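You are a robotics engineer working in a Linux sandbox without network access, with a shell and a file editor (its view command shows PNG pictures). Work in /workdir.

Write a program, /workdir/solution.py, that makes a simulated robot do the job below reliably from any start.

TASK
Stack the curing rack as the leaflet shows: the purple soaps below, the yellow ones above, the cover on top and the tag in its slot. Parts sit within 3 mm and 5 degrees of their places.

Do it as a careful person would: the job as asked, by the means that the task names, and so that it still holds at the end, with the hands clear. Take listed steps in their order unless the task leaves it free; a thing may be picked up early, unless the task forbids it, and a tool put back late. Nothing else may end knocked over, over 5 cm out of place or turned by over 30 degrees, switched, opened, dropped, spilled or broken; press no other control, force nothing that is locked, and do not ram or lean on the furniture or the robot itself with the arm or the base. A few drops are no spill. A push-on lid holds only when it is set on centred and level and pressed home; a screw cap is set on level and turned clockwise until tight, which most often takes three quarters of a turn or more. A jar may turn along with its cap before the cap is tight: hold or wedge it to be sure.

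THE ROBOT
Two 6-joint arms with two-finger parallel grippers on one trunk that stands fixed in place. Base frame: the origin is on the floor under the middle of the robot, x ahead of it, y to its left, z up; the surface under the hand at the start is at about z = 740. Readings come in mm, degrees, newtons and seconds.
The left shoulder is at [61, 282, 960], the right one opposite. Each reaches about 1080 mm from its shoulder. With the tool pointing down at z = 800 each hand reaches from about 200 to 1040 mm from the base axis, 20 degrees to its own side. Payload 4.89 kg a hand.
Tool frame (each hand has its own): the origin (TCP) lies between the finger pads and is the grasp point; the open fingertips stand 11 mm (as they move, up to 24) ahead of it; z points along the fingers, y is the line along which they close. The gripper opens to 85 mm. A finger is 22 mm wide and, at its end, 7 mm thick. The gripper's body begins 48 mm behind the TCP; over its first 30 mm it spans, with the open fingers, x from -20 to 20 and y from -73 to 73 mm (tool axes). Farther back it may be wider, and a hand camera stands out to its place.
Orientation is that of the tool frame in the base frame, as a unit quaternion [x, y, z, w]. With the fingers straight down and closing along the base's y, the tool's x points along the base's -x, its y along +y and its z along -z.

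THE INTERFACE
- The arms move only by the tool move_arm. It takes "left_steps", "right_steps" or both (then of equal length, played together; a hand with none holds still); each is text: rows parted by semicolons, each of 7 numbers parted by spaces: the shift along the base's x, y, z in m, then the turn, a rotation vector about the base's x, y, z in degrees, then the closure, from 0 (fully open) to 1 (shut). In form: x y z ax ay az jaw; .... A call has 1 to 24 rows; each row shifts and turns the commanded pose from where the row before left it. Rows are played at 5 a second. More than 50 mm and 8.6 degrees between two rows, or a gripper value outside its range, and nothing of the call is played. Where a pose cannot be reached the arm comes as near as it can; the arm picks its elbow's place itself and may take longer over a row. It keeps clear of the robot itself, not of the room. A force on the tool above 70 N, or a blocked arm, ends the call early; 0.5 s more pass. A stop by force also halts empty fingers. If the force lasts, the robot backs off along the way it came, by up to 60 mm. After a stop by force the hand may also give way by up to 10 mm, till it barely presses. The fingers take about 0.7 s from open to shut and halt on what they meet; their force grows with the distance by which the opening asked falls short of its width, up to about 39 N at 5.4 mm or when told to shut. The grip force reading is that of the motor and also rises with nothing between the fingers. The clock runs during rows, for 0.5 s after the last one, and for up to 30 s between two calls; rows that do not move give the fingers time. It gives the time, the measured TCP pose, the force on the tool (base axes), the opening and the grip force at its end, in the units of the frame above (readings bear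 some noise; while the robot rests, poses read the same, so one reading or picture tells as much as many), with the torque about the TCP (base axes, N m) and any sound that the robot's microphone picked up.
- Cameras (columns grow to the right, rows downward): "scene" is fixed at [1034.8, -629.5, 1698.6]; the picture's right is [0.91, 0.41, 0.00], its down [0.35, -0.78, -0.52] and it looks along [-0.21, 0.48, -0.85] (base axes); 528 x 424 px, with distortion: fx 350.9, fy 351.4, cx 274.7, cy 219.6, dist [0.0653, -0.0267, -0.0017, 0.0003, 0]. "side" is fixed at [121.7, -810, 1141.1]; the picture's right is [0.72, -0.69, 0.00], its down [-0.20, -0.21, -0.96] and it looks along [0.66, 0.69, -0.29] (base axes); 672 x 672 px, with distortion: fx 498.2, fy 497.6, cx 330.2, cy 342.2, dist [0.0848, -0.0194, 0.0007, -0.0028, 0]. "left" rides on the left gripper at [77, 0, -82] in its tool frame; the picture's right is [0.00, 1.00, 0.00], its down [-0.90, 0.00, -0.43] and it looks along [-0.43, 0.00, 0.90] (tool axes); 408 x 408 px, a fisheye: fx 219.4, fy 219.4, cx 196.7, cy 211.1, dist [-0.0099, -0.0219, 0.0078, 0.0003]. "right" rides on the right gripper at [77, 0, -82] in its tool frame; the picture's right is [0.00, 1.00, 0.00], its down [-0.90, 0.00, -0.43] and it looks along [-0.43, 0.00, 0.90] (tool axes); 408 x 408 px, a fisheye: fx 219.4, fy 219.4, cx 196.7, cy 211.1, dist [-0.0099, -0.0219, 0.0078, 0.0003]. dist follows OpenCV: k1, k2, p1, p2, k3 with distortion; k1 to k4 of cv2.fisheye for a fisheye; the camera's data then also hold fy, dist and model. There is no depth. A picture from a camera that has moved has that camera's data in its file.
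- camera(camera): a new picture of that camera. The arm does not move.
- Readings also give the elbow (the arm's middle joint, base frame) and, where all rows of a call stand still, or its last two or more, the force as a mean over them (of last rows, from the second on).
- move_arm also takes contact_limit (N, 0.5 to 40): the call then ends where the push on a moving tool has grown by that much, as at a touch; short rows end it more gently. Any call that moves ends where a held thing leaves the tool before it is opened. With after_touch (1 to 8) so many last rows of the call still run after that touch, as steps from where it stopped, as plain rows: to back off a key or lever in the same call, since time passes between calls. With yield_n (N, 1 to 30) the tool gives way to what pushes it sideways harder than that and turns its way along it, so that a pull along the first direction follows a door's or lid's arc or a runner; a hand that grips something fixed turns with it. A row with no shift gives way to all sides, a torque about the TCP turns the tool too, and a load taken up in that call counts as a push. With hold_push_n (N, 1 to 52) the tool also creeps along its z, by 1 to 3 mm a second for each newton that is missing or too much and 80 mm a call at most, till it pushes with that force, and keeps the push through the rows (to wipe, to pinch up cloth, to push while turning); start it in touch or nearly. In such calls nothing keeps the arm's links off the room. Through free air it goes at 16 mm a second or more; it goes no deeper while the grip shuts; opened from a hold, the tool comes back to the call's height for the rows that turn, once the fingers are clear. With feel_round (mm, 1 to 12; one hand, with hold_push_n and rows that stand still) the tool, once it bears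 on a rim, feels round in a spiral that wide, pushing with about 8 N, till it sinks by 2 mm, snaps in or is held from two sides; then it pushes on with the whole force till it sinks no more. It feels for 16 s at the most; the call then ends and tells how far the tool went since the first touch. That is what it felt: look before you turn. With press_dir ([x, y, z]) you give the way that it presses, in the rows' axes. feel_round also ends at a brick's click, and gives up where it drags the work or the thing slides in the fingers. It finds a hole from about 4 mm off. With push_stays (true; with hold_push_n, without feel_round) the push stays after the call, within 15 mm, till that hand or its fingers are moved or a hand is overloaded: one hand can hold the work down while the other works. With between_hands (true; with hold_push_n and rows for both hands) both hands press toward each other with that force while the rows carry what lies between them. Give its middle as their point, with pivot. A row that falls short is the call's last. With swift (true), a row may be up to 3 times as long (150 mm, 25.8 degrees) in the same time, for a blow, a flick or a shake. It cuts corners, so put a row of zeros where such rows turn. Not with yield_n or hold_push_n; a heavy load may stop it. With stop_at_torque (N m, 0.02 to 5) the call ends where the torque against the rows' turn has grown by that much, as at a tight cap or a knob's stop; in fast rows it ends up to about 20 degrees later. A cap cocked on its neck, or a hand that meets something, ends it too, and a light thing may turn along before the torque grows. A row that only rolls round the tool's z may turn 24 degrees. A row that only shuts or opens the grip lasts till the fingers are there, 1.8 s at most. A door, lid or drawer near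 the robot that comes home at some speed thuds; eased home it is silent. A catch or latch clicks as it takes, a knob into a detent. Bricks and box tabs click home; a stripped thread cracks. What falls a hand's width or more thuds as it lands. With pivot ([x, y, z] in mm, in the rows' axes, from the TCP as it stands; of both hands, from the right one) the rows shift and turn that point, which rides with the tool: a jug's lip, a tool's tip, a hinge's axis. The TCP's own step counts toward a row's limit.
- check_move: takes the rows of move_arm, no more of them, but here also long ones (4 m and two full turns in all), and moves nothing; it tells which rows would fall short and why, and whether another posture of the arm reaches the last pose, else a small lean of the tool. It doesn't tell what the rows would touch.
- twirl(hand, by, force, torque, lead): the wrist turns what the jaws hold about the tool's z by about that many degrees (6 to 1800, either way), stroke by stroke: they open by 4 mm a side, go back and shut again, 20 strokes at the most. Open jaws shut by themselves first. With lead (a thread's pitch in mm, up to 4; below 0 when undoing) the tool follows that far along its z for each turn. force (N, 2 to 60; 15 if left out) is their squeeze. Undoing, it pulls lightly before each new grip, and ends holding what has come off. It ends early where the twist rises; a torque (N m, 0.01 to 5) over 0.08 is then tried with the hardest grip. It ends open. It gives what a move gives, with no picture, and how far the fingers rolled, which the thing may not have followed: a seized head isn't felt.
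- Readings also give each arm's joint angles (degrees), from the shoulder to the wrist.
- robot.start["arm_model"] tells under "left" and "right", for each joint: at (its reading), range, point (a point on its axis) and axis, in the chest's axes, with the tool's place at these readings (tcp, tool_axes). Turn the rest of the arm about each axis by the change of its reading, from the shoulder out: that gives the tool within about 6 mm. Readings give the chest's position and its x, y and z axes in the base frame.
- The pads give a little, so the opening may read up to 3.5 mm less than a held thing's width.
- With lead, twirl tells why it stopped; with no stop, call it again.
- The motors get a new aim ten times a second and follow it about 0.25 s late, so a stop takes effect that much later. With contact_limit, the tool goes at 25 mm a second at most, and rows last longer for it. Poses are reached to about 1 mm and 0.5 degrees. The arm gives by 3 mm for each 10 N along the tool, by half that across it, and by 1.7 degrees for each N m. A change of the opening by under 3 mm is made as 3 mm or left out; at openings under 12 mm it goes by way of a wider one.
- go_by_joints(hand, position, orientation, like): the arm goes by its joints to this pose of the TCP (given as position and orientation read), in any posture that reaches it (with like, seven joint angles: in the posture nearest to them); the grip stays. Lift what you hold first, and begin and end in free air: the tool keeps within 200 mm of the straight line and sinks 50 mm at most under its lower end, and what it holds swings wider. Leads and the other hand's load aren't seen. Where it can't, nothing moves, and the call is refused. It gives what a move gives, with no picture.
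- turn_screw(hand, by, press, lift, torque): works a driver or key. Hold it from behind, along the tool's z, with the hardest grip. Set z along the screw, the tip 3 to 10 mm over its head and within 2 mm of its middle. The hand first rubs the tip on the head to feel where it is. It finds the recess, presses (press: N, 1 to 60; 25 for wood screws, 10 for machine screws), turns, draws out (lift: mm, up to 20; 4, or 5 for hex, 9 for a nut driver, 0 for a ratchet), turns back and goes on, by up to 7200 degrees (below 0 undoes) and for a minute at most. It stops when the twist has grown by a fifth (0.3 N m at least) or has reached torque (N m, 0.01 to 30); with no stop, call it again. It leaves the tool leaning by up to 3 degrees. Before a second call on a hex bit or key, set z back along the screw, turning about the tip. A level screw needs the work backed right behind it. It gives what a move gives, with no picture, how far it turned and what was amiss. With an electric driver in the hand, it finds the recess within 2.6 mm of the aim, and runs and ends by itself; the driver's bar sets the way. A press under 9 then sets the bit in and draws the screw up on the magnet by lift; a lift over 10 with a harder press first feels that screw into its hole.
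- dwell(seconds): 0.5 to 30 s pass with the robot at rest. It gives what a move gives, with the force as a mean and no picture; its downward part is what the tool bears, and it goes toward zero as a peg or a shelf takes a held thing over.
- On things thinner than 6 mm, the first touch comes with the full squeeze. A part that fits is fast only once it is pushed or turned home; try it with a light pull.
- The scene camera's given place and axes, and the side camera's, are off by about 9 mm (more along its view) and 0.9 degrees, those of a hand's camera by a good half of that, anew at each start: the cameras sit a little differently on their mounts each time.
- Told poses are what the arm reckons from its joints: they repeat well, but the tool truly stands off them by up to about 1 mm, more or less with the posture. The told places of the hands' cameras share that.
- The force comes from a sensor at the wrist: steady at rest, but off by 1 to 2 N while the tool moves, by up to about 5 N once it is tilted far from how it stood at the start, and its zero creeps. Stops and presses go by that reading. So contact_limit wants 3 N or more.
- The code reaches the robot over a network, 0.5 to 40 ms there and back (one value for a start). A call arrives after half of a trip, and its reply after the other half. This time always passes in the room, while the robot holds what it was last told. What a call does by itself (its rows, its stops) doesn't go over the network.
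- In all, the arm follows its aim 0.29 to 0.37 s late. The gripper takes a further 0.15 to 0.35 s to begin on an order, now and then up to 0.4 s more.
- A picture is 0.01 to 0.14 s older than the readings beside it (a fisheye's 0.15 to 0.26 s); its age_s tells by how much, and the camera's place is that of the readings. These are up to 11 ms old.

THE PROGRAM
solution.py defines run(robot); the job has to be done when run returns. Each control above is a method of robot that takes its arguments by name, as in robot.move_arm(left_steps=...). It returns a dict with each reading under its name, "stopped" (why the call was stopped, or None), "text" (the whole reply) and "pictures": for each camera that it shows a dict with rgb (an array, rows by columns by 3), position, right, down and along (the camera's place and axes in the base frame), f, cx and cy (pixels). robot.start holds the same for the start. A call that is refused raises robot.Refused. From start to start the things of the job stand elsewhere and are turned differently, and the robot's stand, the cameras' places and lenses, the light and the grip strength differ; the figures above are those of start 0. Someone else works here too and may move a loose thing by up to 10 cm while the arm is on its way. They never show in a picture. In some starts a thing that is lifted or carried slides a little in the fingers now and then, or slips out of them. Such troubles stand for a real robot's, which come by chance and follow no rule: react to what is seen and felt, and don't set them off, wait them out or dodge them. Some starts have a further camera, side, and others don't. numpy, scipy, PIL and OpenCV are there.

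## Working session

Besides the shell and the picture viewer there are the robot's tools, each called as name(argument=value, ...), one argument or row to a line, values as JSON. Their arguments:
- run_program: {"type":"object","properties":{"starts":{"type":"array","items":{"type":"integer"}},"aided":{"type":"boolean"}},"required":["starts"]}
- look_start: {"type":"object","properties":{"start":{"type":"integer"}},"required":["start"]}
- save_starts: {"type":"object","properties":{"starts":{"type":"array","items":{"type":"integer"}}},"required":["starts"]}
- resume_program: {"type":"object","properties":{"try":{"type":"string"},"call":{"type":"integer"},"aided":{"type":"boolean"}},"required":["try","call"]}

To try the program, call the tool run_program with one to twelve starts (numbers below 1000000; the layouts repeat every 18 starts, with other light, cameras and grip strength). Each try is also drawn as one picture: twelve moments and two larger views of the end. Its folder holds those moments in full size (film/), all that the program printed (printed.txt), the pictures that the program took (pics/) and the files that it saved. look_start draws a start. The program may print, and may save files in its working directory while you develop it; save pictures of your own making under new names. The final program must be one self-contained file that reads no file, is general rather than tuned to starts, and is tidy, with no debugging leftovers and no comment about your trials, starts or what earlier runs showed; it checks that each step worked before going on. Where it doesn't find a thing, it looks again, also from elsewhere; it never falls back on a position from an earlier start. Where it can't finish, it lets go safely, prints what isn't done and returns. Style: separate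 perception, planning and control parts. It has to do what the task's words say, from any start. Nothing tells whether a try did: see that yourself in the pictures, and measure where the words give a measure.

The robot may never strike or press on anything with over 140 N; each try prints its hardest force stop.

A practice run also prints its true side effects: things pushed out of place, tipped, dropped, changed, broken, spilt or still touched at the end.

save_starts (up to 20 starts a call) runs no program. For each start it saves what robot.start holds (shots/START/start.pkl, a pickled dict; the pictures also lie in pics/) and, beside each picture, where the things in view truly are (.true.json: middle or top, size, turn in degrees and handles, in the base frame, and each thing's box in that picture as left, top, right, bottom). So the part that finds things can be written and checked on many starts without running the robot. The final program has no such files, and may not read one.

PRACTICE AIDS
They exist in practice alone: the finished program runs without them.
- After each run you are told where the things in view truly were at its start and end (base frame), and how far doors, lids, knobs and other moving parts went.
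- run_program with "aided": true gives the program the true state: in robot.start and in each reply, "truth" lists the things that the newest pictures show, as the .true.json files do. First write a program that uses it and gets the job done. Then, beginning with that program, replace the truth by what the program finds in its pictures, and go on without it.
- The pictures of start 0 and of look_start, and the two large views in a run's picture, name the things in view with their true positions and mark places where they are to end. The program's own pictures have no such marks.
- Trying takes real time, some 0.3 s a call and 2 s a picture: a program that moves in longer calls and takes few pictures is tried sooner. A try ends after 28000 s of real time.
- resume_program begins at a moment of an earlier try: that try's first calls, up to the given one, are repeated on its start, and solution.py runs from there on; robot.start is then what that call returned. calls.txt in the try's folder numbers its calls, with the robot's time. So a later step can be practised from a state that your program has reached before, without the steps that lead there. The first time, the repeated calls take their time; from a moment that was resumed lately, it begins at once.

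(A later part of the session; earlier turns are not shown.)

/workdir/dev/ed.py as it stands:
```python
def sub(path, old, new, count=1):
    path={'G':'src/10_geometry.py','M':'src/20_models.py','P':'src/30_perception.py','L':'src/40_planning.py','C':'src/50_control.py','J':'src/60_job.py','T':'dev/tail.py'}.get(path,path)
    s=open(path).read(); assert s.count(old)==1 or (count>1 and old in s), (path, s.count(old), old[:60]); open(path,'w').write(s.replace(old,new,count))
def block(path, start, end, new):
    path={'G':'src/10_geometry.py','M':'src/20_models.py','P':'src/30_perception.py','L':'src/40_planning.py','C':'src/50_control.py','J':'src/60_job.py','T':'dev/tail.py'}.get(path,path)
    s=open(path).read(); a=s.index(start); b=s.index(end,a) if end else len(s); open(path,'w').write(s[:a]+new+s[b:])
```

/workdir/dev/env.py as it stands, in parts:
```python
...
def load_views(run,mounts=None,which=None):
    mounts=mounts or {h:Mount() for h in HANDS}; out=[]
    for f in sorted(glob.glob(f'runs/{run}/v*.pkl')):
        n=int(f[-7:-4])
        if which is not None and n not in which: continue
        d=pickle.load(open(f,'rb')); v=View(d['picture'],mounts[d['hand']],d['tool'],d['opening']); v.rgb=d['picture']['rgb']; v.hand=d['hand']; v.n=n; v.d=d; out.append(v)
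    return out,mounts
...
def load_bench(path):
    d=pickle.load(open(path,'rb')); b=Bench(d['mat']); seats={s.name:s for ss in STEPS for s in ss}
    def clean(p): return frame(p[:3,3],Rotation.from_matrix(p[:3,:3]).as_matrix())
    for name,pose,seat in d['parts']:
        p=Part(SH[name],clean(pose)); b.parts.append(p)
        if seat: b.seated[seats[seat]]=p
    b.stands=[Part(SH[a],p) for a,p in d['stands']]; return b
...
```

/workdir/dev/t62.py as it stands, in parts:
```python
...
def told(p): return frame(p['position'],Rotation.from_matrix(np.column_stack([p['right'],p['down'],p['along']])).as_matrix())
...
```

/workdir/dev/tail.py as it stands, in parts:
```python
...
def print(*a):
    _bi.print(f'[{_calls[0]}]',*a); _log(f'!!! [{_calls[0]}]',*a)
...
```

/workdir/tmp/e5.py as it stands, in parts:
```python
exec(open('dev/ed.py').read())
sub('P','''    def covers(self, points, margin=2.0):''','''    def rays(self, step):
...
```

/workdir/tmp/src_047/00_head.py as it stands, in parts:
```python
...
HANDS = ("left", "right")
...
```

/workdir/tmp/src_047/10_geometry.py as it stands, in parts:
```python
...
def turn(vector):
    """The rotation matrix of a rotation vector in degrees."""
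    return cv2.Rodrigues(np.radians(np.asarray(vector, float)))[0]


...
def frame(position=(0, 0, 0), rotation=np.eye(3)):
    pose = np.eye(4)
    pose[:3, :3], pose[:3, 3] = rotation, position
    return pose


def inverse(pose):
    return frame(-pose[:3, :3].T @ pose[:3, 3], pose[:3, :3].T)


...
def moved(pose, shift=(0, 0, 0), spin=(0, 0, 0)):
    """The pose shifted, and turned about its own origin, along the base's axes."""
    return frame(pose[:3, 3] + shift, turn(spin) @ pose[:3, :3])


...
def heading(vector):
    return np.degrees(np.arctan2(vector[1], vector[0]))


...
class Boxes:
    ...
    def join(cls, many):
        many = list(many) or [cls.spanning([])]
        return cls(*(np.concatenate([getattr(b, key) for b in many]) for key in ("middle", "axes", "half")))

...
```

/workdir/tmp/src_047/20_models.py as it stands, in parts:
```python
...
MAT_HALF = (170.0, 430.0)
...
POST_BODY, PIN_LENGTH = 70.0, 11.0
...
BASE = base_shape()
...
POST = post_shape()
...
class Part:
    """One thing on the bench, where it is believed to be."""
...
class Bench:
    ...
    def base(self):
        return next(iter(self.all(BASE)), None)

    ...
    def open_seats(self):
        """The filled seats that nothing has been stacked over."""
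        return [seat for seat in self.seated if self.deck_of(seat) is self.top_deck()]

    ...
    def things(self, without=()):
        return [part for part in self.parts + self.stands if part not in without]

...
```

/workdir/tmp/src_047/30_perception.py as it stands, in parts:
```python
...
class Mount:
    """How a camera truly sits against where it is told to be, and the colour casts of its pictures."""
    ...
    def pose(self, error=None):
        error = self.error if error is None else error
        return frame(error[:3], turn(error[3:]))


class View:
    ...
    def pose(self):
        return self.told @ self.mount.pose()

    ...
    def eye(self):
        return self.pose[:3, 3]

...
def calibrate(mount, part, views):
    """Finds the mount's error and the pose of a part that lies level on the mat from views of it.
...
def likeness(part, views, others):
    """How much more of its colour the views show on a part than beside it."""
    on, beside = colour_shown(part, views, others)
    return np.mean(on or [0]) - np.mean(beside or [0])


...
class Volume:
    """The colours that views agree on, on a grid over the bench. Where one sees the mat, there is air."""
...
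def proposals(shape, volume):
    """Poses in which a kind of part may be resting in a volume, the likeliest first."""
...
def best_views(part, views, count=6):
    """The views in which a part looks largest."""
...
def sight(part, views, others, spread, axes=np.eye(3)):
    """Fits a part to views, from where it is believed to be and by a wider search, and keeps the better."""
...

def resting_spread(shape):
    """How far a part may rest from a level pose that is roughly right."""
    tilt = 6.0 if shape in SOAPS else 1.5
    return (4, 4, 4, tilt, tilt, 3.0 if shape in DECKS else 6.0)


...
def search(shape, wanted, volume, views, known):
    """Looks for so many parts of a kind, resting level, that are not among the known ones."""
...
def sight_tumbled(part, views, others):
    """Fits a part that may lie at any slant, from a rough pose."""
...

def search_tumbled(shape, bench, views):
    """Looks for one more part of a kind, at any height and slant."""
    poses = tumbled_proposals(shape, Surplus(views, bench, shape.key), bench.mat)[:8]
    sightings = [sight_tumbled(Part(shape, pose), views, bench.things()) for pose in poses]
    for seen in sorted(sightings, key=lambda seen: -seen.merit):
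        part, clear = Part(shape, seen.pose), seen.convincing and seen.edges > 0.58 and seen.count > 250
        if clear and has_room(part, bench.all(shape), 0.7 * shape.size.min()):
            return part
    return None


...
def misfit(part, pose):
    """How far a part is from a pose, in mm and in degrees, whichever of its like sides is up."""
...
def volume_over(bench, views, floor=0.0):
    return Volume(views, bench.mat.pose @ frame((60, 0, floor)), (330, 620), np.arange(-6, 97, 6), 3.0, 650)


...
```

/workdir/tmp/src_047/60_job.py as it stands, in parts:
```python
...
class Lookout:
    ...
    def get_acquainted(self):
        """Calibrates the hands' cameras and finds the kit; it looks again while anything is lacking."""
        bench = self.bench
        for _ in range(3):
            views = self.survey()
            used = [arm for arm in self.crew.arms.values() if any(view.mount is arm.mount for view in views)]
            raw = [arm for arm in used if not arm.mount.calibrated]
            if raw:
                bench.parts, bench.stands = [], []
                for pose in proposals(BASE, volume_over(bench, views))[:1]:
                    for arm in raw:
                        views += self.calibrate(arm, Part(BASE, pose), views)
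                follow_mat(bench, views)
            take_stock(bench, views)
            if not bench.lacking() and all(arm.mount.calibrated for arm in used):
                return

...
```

```bash
cd /workdir && cat > tmp/e.py <<'EOF'
exec(open('dev/ed.py').read())
sub('P','''def resting_spread(shape):''','''def find_base(mat, views):
    """The base's rough pose, or None. Each view is searched by itself, so the cameras need not be calibrated."""
    sightings = []
    for view in views:
        volume = Volume([view], mat.pose, np.add(MAT_HALF, 60), np.arange(0, 37, 6), 3.0, 650)
        sightings += [sight(Part(BASE, pose), [view], [], (4, 4, 8, 0.7, 0.7, 2)) for pose in proposals(BASE, volume)[:3]]
    clear = [seen for seen in sightings if seen.convincing and seen.count > 300]
    return max(clear, key=lambda seen: seen.edges + seen.colour).pose if clear else None


def resting_spread(shape):''')
sub('J','''                for pose in proposals(BASE, volume_over(bench, views))[:1]:
                    for arm in raw:
                        views += self.calibrate(arm, Part(BASE, pose), views)
''','''                pose = find_base(bench.mat, views)
                for arm in raw if pose is not None else []:
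                    views += self.calibrate(arm, Part(BASE, pose), views)
''')
EOF
python3 tmp/e.py; cat > dev/t67.py <<'EOF'
# find_base + calibrate offline, with an extra mount error: t67.py seed extra runs...
exec(open('dev/env.py').read())
import re
dice=np.random.default_rng(int(sys.argv[1])); extra=float(sys.argv[2])
for run in sys.argv[3:]:
    fs=sorted(glob.glob(f'runs/{run}/b*_after.pkl')); b=load_bench(fs[-1]); 
    true={'047_start222':np.array([857,-16,749.])}.get(run)
    if true is None: true=load_bench(fs[1] if run=='047_start236' else fs[0]).base.position
    last=int(re.search(r'stock \[\d+\] v0-(\d+)',open(f'runs/{run}/log.txt').read()).group(1))
    b.parts=[]; V,M=load_views(run,which=list(range(0,last+1)))
    final={v.hand:v.d['mount'] for v in load_views(run,which=list(range(last+25,last+200,9)))[0]}
    E={h:np.r_[dice.normal(size=3)*(0.6,0.6,1)*extra,dice.normal(size=3)*0.04*extra] for h in HANDS}
    for v in V: v.told=v.told@inverse(Mount().pose(E[v.hand]))
    S=[v for v in V if v.eye[2]>1005 and v.n<12]; C=[v for v in V if v not in S]
    b.mat.pose=moved(b.mat.pose,(*dice.normal(size=2)*10,0),dice.normal()*Z)
    t=time.time(); pose=find_base(b.mat,S); out=[f'{time.time()-t:.0f}s']
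    if pose is None: print(run,'NONE'); continue
    out.append(f'off {(pose[:3,3]-true).round()} yaw {heading(pose[:3,0])-heading(b.mat.pose[:3,0]):.0f}')
    for h in HANDS:
        if not any(v.hand==h for v in C): continue
        own=best_views(Part(BASE,pose),[v for v in C+S if v.hand==h],10); p=Part(BASE,pose)
        r=calibrate(M[h],p,own)
        out.append(f"{h[0]} n{len(own)} {r:.2f} err {M[h].error[:3].round()} vs {(M[h].error-E[h]-final.get(h,np.zeros(6)))[:3].round(1)}")
    print(run,' | '.join(out),flush=True)
EOF
python3 dev/t67.py 0 0 047_start222 047_start236 047_start218 047_start231 047_start223 047_start224 047_start225 047_start226 047_start227 > tmp/o1.txt &
python3 dev/t67.py 1 8 047_start222 047_start218 047_start231 047_start223 047_start224 047_start225 047_start226 047_start227 037_start219 037_start220 > tmp/o2.txt; wait; cat tmp/o1.txt; echo; cat tmp/o2.txt
```

```text
047_start222 10s | off [-5.  0.  0.] yaw 1 | r n6 0.77 err [ 5. -1.  8.] vs [ 6.1 -0.4  6.8]
047_start236 8s | off [-8. -8. 10.] yaw -0 | l n10 0.87 err [ 8.  1. 12.] vs [0.5 0.7 0.7]
047_start218 10s | off [-4.  3.  7.] yaw -1 | l n10 0.87 err [-3. -1.  8.] vs [-0.4  0.4  0.6]
047_start231 11s | off [-2. -5.  3.] yaw 1 | l n10 0.82 err [1. 2. 5.] vs [-0.4  0.3 -0.1] | r n8 0.88 err [ 2. -4.  2.] vs [-1.3 -1.1 -0.7]
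047_start223 10s | off [ 4. -3. -4.] yaw -2 | l n10 0.85 err [ 3. -1. -3.] vs [ 0.1  0.5 -0.1] | r n10 0.83 err [ 1. -1. -5.] vs [-0.1 -0.4 -0.3]
047_start224 9s | off [ 4. -7. -5.] yaw -2 | l n10 0.83 err [-4. -3. -7.] vs [-0.3  0.3 -0.1] | r n9 0.83 err [  2.  -4. -10.] vs [-1.1 -0.5 -0. ]
047_start225 10s | off [-0.  0. -4.] yaw -2 | l n10 0.87 err [ 2. -1.  5.] vs [ 0.6  0.3 -0. ] | r n9 0.87 err [ 1.  2. -0.] vs [-1.9  0.7  0. ]
047_start226 10s | off [ 4. -0. -5.] yaw -2 | l n10 0.81 err [ -3.   6. -17.] vs [0.3 0.4 0.1] | r n8 0.87 err [ 0.  5. -5.] vs [ 0.3 -1.1 -0.6]
047_start227 10s | off [-2. -7. -6.] yaw -0 | l n10 0.81 err [4. 1. 8.] vs [0.1 0.  0.1] | r n10 0.87 err [ 3. -3. -9.] vs [ 0.3 -2.2 -0.9]

047_start222 10s | off [-4.  6.  9.] yaw 0 | r n5 0.78 err [ 3.  1. 11.] vs [ 6.4 -0.6  6.5]
047_start218 10s | off [-4.  0.  5.] yaw -0 | l n10 0.87 err [-0. -0.  6.] vs [-0.5  0.5  0.7]
047_start231 10s | off [ 5. -9.  8.] yaw 0 | l n10 0.82 err [11. -4.  2.] vs [-0.4  0.1 -0.2] | r n8 0.88 err [ -0. -12.   4.] vs [-1.4 -0.9 -0.7]
047_start223 11s | off [ 7.  2. -6.] yaw 1 | l n10 0.85 err [ 4. -1. -8.] vs [ 0.2  0.4 -0.2] | r n10 0.83 err [-3.  2. -9.] vs [-0.1 -0.6 -0.3]
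047_start224 10s | off [10.  5. -7.] yaw 0 | l n10 0.83 err [ -3.  -2. -15.] vs [-0.3  0.4  0. ] | r n8 0.83 err [  3.  -1. -23.] vs [-1.1 -0.7 -0. ]
047_start225 10s | off [-7. -2. -7.] yaw -1 | l n10 0.87 err [ 6. -2. -7.] vs [0.5 0.4 0. ] | r n9 0.87 err [  2.  -6. -10.] vs [-1.8  0.8  0. ]
047_start226 10s | off [ 10.  -4. -12.] yaw -1 | l n10 0.81 err [  1.   7. -17.] vs [0.2 0.2 0.1] | r n8 0.87 err [ -0.   5. -17.] vs [ 0.1 -1.2 -0.6]
047_start227 11s | off [-5. -2. -5.] yaw -1 | l n10 0.81 err [ 6. -4. -5.] vs [ 0.  -0.2  0.1] | r n10 0.87 err [ 4. -4. -2.] vs [ 0.3 -2.2 -1. ]
037_start219 11s | off [8. 1. 1.] yaw 0 | l n10 0.85 err [  9.   2. -26.] vs [-0.  -0.2  0.3] | r n10 0.84 err [-6.  1.  2.] vs [-0.1 -1.2 -0.6]
037_start220 8s | off [ 5.  7. -9.] yaw 9 | l n10 0.86 err [ -4.  -0. -11.] vs [-0.6  0.4  0.3] | r n10 0.85 err [2. 3. 4.] vs [ 0.1 -0.4 -0.3]
```

```bash
cd /workdir; sed -n 50,62p dev/tail.py; python3 - <<'EOF'
import re,glob,collections
rows=[]
for f in sorted(glob.glob('runs/03[567]_*/log.txt')+glob.glob('runs/047_*/log.txt')):
    for l in open(f):
        if l.startswith('review'):
            v=l.split()[1]
            for m in re.finditer(r'\b([a-z]\w) e([\d.]+) c(-?[\d.]+) n(\d+) ([\d.]+)/([\d.]+)',l):
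                rows.append((f.split('/')[1],v,m.group(1),*map(float,m.groups()[1:])))
for kinds in ('lu','py','t','c'):
    R=[r for r in rows if r[2][0] in kinds]
    print(kinds,len(R))
    for r in sorted(R,key=lambda r:r[3])[:(26 if kinds=='lu' else 6)]: print('   ',r)
EOF
```

```text
            if id(p) not in before: _log('   new',p.shape.name,p.position.round(),p.pose[2,:3])
_st=search_tumbled
def search_tumbled(shape,bench,views):
    t=_tm.process_time(); p=_st(shape,bench,views); _log('   tumbled',shape.name,p and (p.position.round(),p.pose[2,:3]),f'cpu{_tm.process_time()-t:.0f}'); return p
_rs=review_seats
def review_seats(bench,views,seats):
    _dump(bench,f'r{views[0].n:03d}.pkl'); line=[]
    for seat in seats:
        part=bench.seated[seat]; sh=best_views(part,views); s=_sight(part,sh,bench.things(),(3,)*6); line.append(f'{seat.name[:1]}{seat.name[-1]} e{s.edges:.2f} c{s.colour:.2f} n{s.count} %.1f/%.1f'%misfit(part,s.pose))
    _deep[0]+=1; r=_rs(bench,views,seats); _deep[0]-=1
    _log(f'review v{views[0].n}',[s.name for s in r],' | '.join(line)); return r
_cal=calibrate
def calibrate(mount,part,views):
lu 290
    ('037_start218', 'v72', 'l3', 0.11, 0.02, 244.0, 0.4, 0.4)
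    ('037_start218', 'v72', 'l2', 0.14, 0.04, 635.0, 3.1, 1.5)
    ('037_start218', 'v72', 'l4', 0.16, -0.02, 458.0, 2.5, 1.3)
    ('047_start236', 'v76', 'l3', 0.22, 0.55, 308.0, 4.7, 1.2)
    ('037_start218', 'v72', 'l1', 0.25, 0.02, 742.0, 5.9, 0.9)
    ('047_start236', 'v76', 'l4', 0.38, 0.74, 801.0, 6.4, 3.8)
    ('047_start236', 'v102', 'l3', 0.42, 0.83, 144.0, 1.9, 1.6)
    ('035_start207', 'v126', 'u2', 0.46, 0.9, 178.0, 1.8, 0.1)
    ('037_start207', 'v93', 'l1', 0.47, 0.89, 238.0, 1.9, 0.2)
    ('036_start211', 'v147', 'u2', 0.51, 0.87, 176.0, 2.6, 0.6)
    ('047_start226', 'v159', 'u4', 0.52, 0.89, 281.0, 1.1, 0.3)
    ('035_start207', 'v78', 'l1', 0.54, 0.89, 249.0, 2.4, 0.6)
    ('036_start216', 'v72', 'l1', 0.54, 0.9, 239.0, 1.0, 0.0)
    ('036_start216', 'v72', 'l2', 0.55, 0.9, 246.0, 1.4, 0.6)
    ('037_start207', 'v141', 'u2', 0.55, 0.88, 181.0, 1.7, 0.3)
    ('047_start226', 'v108', 'l2', 0.55, 0.92, 240.0, 1.1, 0.3)
    ('047_start231', 'v72', 'l2', 0.55, 0.9, 251.0, 0.5, 0.6)
    ('037_start207', 'v93', 'l2', 0.56, 0.91, 240.0, 1.9, 0.4)
    ('037_start211', 'v126', 'u2', 0.56, 0.83, 177.0, 1.3, 0.7)
    ('037_start207', 'v141', 'u4', 0.57, 0.91, 282.0, 0.6, 0.5)
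    ('047_start226', 'v108', 'l4', 0.57, 0.93, 288.0, 0.7, 0.9)
    ('036_start216', 'v121', 'u2', 0.58, 0.89, 190.0, 1.0, 0.1)
    ('037_start219', 'v79', 'l3', 0.58, 0.88, 671.0, 1.7, 0.6)
    ('037_start219', 'v79', 'l1', 0.58, 0.91, 331.0, 2.2, 0.5)
    ('047_start231', 'v72', 'l4', 0.58, 0.94, 264.0, 1.4, 0.3)
    ('035_start207', 'v78', 'l2', 0.59, 0.91, 238.0, 2.7, 0.3)
py 358
    ('047_start236', 'v138', 'y4', 0.18, 0.0, 654.0, 5.0, 1.8)
    ('047_start236', 'v138', 'y1', 0.18, -0.02, 627.0, 2.1, 1.0)
    ('047_start236', 'v138', 'y3', 0.22, -0.0, 484.0, 9.5, 5.0)
    ('047_start236', 'v138', 'y2', 0.35, 0.0, 586.0, 0.8, 0.8)
    ('037_start215', 'v139', 'y2', 0.63, 0.78, 346.0, 1.8, 0.4)
    ('036_start211', 'v94', 'y1', 0.64, 0.81, 903.0, 1.0, 0.8)
t 75
    ('047_start226', 'v167', 'tg', 0.28, 0.26, 234.0, 2.4, 0.3)
    ('036_start216', 'v129', 'tg', 0.38, 0.1, 235.0, 2.5, 0.9)
    ('047_start223', 'v140', 'tg', 0.4, 0.27, 228.0, 1.7, 0.9)
    ('035_start205', 'v138', 'tg', 0.41, 0.33, 229.0, 1.1, 1.2)
    ('036_start212', 'v130', 'tg', 0.43, 0.39, 221.0, 3.7, 0.4)
    ('037_start212', 'v145', 'tg', 0.43, 0.28, 235.0, 1.9, 0.4)
c 32
    ('037_start211', 'v134', 'cr', 0.58, 0.97, 1379.0, 0.7, 0.3)
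    ('036_start211', 'v156', 'cr', 0.59, 0.97, 1380.0, 0.9, 0.2)
    ('037_start215', 'v147', 'cr', 0.61, 0.95, 1372.0, 0.7, 0.4)
    ('035_start205', 'v138', 'cr', 0.63, 0.97, 1359.0, 0.6, 0.2)
    ('047_start231', 'v131', 'cr', 0.63, 0.96, 1377.0, 0.3, 0.2)
    ('036_start215', 'v166', 'cr', 0.64, 0.94, 1370.0, 0.4, 0.2)
```

```bash
cd /workdir && cat > tmp/e.py <<'EOF'
exec(open('dev/ed.py').read())
sub('P','''def search_tumbled(shape, bench, views):''','''def sight_leaning(part, views, others):
    """Fits a part that may have been knocked aslant in its seat; a post tips about its foot."""
    if part.shape is not POST:
        return sight_tumbled(part, views, others)
    foot = part.position - POST_BODY / 2 * Z
    tipped = [Part(POST, frame(foot + 0.17 * lean * Z, turn(lean * turn(way * Z) @ X)) @ frame(-foot) @ part.pose)
              for lean in (8, 15, 22, 30) for way in range(0, 360, 30)]
    tipped.sort(key=lambda post: -likeness(post, views, others))
    return max((sight(post, views, others, (2, 2, 2, 3, 3, 3)) for post in tipped[:3]), key=lambda seen: seen.merit)


def search_tumbled(shape, bench, views):''')
EOF
python3 tmp/e.py; cat > dev/t68.py <<'EOF'
# leaning search on all logged reviews
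exec(open('dev/env.py').read())
import re,os
def reviews(run):
    log=open(f'runs/{run}/log.txt').read(); stocks={int(a):int(b) for a,b in re.findall(r'stock \[\d+\] v(\d+)-(\d+)',log)}
    for f in sorted(glob.glob(f'runs/{run}/r[0-9]*.pkl')):
        n=int(f[-7:-4])
        if n in stocks and stocks[n]<n: continue
        ns=list(range(n,stocks[n]+1)) if n in stocks else [n]+([] if glob.glob(f'runs/{run}/s{n+1:03d}_*') else [n+1])
        V,M=load_views(run,which=[0,6,7,8]+ns); V=[v for v in V if v.n in ns]
        for v in V: v.mount.error=v.d['mount']
        yield n,load_bench(f),V
if __name__=='__main__':
  for run in sys.argv[1:]:
    for n,b,V in reviews(run):
        for seat in b.open_seats():
            if seat.shape is not POST: continue
            part=b.seated[seat]; oth=b.things(without=[part]); sh=best_views(part,V)
            if not sh: print(run,n,seat.name,'UNSEEN'); continue
            s=sight(part,sh,oth,(3,)*6)
            if s.edges>0.72: continue
            t=time.time(); l=sight_leaning(part,sh,oth)
            print(run,n,seat.name[0]+seat.name[-1],len(sh),f'up e{s.edges:.2f} c{s.colour:.2f} n{s.count} | lean e{l.edges:.2f} c{l.colour:.2f} n{l.count} %.1f/%.1f'%misfit(part,l.pose),f'd{l.merit-s.merit:.2f} {time.time()-t:.0f}s',flush=True)
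EOF
R=($(cd runs; ls -d 037_* 047_* | grep -v 222)); python3 dev/t68.py ${R[@]:0:8} > tmp/o1.txt 2>&1 & python3 dev/t68.py ${R[@]:8} > tmp/o2.txt 2>&1; wait; cat tmp/o1.txt tmp/o2.txt
```

```text
037_start207 93 l3 2 up e0.68 c0.91 n288 | lean e0.65 c0.91 n288 2.2/1.4 d-0.03 1s
037_start207 93 l1 2 up e0.48 c0.88 n248 | lean e0.42 c0.80 n238 4.0/7.1 d-0.10 1s
037_start207 93 l4 2 up e0.63 c0.92 n288 | lean e0.64 c0.92 n288 0.9/1.1 d0.01 1s
037_start207 93 l2 2 up e0.55 c0.90 n239 | lean e0.51 c0.86 n239 3.8/7.1 d-0.06 1s
037_start207 141 u1 2 up e0.69 c0.93 n188 | lean e0.55 c0.87 n184 3.4/6.3 d-0.16 0s
037_start207 141 u2 2 up e0.52 c0.86 n176 | lean e0.42 c0.81 n173 4.2/6.7 d-0.13 1s
037_start207 141 u4 2 up e0.57 c0.91 n282 | lean e0.37 c0.84 n270 4.7/7.0 d-0.23 1s
037_start211 75 l2 2 up e0.64 c0.92 n238 | lean e0.46 c0.88 n249 3.9/6.8 d-0.19 1s
037_start211 75 l4 2 up e0.68 c0.95 n289 | lean e0.50 c0.92 n286 2.1/4.6 d-0.20 1s
037_start211 126 u2 2 up e0.54 c0.84 n177 | lean e0.52 c0.75 n155 3.9/7.0 d-0.06 0s
037_start211 126 u1 2 up e0.66 c0.92 n177 | lean e0.56 c0.73 n167 4.5/7.5 d-0.19 0s
037_start211 126 u4 2 up e0.63 c0.93 n259 | lean e0.50 c0.86 n273 3.8/7.9 d-0.17 0s
037_start212 86 l4 2 up e0.63 c0.93 n264 | lean e0.41 c0.90 n287 3.9/4.0 d-0.24 1s
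037_start212 86 l2 2 up e0.69 c0.94 n238 | lean e0.41 c0.89 n251 3.8/6.8 d-0.30 1s
037_start212 137 u1 2 up e0.72 c0.95 n197 | lean e0.60 c0.81 n190 4.5/7.2 d-0.18 1s
037_start212 137 u2 2 up e0.70 c0.88 n187 | lean e0.50 c0.86 n177 3.9/7.1 d-0.22 1s
037_start215 139 u2 2 up e0.72 c0.92 n192 | lean e0.51 c0.87 n184 3.5/7.0 d-0.23 1s
037_start218 72 l3 3 up e0.08 c0.02 n242 | lean e0.10 c0.09 n372 13.0/21.7 d0.05 1s
037_start218 72 l4 5 up e0.17 c-0.01 n469 | lean e0.17 c0.06 n618 18.0/30.5 d0.04 1s
037_start218 72 l2 6 up e0.14 c0.05 n635 | lean e0.23 c0.15 n652 14.1/22.9 d0.14 1s
037_start218 72 l1 6 up e0.25 c0.02 n744 | lean e0.21 c0.06 n623 17.7/30.5 d-0.02 1s
037_start219 79 l3 6 up e0.63 c0.88 n668 | lean e0.60 c0.88 n669 1.0/1.3 d-0.02 1s
037_start219 79 l4 6 up e0.62 c0.90 n646 | lean e0.64 c0.90 n648 2.4/0.4 d0.02 1s
037_start219 79 l1 4 up e0.57 c0.89 n337 | lean e0.45 c0.90 n357 1.8/3.9 d-0.12 1s
037_start219 79 l2 4 up e0.56 c0.92 n425 | lean e0.57 c0.92 n425 2.3/0.5 d0.01 1s
037_start219 93 l2 2 up e0.69 c0.90 n244 | lean e0.46 c0.86 n236 4.2/7.3 d-0.26 0s
037_start219 141 u3 2 up e0.60 c0.90 n196 | lean e0.63 c0.78 n180 5.0/8.3 d-0.02 0s
037_start219 141 u1 2 up e0.71 c0.92 n283 | lean e0.57 c0.91 n283 3.3/1.9 d-0.14 0s
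037_start219 141 u4 2 up e0.70 c0.93 n200 | lean e0.54 c0.81 n190 4.6/7.4 d-0.22 0s
037_start219 141 u2 2 up e0.71 c0.96 n281 | lean e0.59 c0.94 n283 3.7/2.6 d-0.12 0s
037_start220 122 u2 2 up e0.69 c0.96 n133 | lean e0.60 c0.88 n111 4.9/8.0 d-0.13 0s
037_start221 80 l3 2 up e0.72 c0.94 n265 | lean e0.54 c0.94 n288 2.7/3.9 d-0.18 0s
037_start221 137 u2 2 up e0.72 c0.95 n187 | lean e0.51 c0.83 n179 4.7/7.9 d-0.26 0s
047_start223 77 l2 2 up e0.69 c0.94 n248 | lean e0.54 c0.89 n231 2.8/5.7 d-0.17 1s
047_start223 132 u4 2 up e0.68 c0.95 n176 | lean e0.47 c0.91 n171 2.9/6.0 d-0.23 1s
047_start224 130 u4 2 up e0.72 c0.93 n282 | lean e0.51 c0.86 n276 3.8/7.2 d-0.24 0s
047_start224 130 u1 2 up e0.66 c0.92 n185 | lean e0.62 c0.75 n180 4.9/7.6 d-0.13 0s
047_start224 130 u2 2 up e0.65 c0.89 n179 | lean e0.60 c0.75 n163 4.2/7.2 d-0.12 1s
047_start226 67 l4 6 up e0.60 c0.87 n543 | lean e0.60 c0.87 n592 1.2/1.8 d-0.00 1s
047_start226 108 l2 2 up e0.55 c0.92 n240 | lean e0.42 c0.84 n246 4.5/7.9 d-0.16 1s
047_start226 108 l4 2 up e0.58 c0.94 n287 | lean e0.46 c0.93 n287 2.0/4.5 d-0.13 1s
047_start226 108 l1 2 up e0.62 c0.93 n240 | lean e0.37 c0.87 n247 4.5/7.7 d-0.29 1s
047_start226 159 u1 2 up e0.72 c0.92 n191 | lean e0.43 c0.77 n208 4.6/7.2 d-0.36 1s
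047_start226 159 u3 2 up e0.68 c0.96 n271 | lean e0.59 c0.94 n283 1.5/3.1 d-0.10 1s
047_start226 159 u2 2 up e0.65 c0.88 n195 | lean e0.59 c0.80 n186 3.9/7.0 d-0.10 0s
047_start226 159 u4 2 up e0.53 c0.91 n283 | lean e0.49 c0.86 n280 3.2/5.0 d-0.07 1s
047_start227 77 l4 2 up e0.64 c0.94 n264 | lean e0.44 c0.94 n264 1.4/1.2 d-0.21 1s
047_start227 77 l2 2 up e0.58 c0.91 n240 | lean e0.42 c0.86 n236 3.8/7.2 d-0.19 1s
047_start227 125 u2 2 up e0.65 c0.90 n199 | lean e0.59 c0.84 n188 4.9/7.2 d-0.09 0s
047_start227 125 u1 2 up e0.66 c0.94 n185 | lean e0.52 c0.79 n169 4.8/8.2 d-0.22 0s
047_start227 125 u4 2 up e0.65 c0.93 n282 | lean e0.41 c0.86 n263 3.7/6.0 d-0.28 0s
047_start231 72 l3 2 up e0.70 c0.93 n264 | lean e0.56 c0.92 n288 1.8/2.2 d-0.15 0s
047_start231 72 l4 2 up e0.58 c0.94 n264 | lean e0.44 c0.91 n264 2.0/2.4 d-0.15 1s
047_start231 72 l1 2 up e0.62 c0.90 n240 | lean e0.47 c0.88 n240 3.6/6.5 d-0.16 0s
047_start231 72 l2 2 up e0.56 c0.92 n241 | lean e0.38 c0.85 n254 4.3/7.5 d-0.21 0s
047_start231 123 u2 2 up e0.59 c0.89 n198 | lean e0.59 c0.80 n186 4.3/7.0 d-0.05 0s
047_start231 123 u4 2 up e0.63 c0.92 n260 | lean e0.48 c0.91 n257 2.8/4.2 d-0.15 0s
047_start236 76 l3 3 up e0.22 c0.55 n309 | lean e0.86 c0.95 n332 16.4/22.5 d0.83 1s
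047_start236 76 l4 6 up e0.38 c0.78 n803 | lean e0.79 c0.91 n707 11.7/15.7 d0.47 1s
047_start236 102 l3 1 up e0.44 c0.84 n144 | lean e0.67 c0.92 n123 9.4/14.7 d0.28 0s
```

```bash
cd /workdir && ls && ls src dev && wc -l src/*.py && cat dev/build.sh dev/ed.py
```

```text
dev
pics
runs
shots
solution.py
src
start0
tmp
dev:
best.py
brief.sh
build.sh
crop.py
dims.py
e1.py
e2.py
e3.py
e4.py
e5.py
e6.py
e7.py
e8.py
e9.py
ed.py
env.py
fake.py
gen.py
geo0.py
inhand.py
inject.txt
mont.py
plan_all.py
plan_rand.py
show.py
sim.py
t1.py
t10.py
t11.py
t12.py
t13.py
t14.py
t15.py
t16.py
t17.py
t18.py
t19.py
t2.py
t20.py
t21.py
t22.py
t23.py
t24.py
t25.py
t26.py
t3.py
t30.py
t31.py
t32.py
t33.py
t34.py
t35.py
t36.py
t37.py
t4.py
t40.py
t41.py
t42.py
t43.py
t44.py
t45.py
t46.py
t47.py
t48.py
t49.py
t5.py
t50.py
t51.py
t52.py
t53.py
t54.py
t55.py
t56.py
t57.py
t58.py
t59.py
t6.py
t60.py
t61.py
t62.py
t63.py
t64.py
t65.py
t66.py
t67.py
t68.py
t7.py
t8.py
t9.py
tail.py
truth_soaps.py
vs.py
why.py
xlib.py

src:
00_head.py
10_geometry.py
20_models.py
30_perception.py
40_planning.py
50_control.py
60_job.py
    24 src/00_head.py
   150 src/10_geometry.py
   399 src/20_models.py
   802 src/30_perception.py
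   464 src/40_planning.py
   173 src/50_control.py
   360 src/60_job.py
  2372 total
#!/bin/bash
cd /workdir; cat src/*.py > solution.py; [ "$1" = final ] || sed "s/@@INJECT@@/$(cat dev/inject.txt)/" dev/tail.py >> solution.py; python3 -c "import ast;ast.parse(open('solution.py').read())"; wc -l solution.py
def sub(path, old, new, count=1):
    path={'G':'src/10_geometry.py','M':'src/20_models.py','P':'src/30_perception.py','L':'src/40_planning.py','C':'src/50_control.py','J':'src/60_job.py','T':'dev/tail.py'}.get(path,path)
    s=open(path).read(); assert s.count(old)==1 or (count>1 and old in s), (path, s.count(old), old[:60]); open(path,'w').write(s.replace(old,new,count))
def block(path, start, end, new):
    path={'G':'src/10_geometry.py','M':'src/20_models.py','P':'src/30_perception.py','L':'src/40_planning.py','C':'src/50_control.py','J':'src/60_job.py','T':'dev/tail.py'}.get(path,path)
    s=open(path).read(); a=s.index(start); b=s.index(end,a) if end else len(s); open(path,'w').write(s[:a]+new+s[b:])
```

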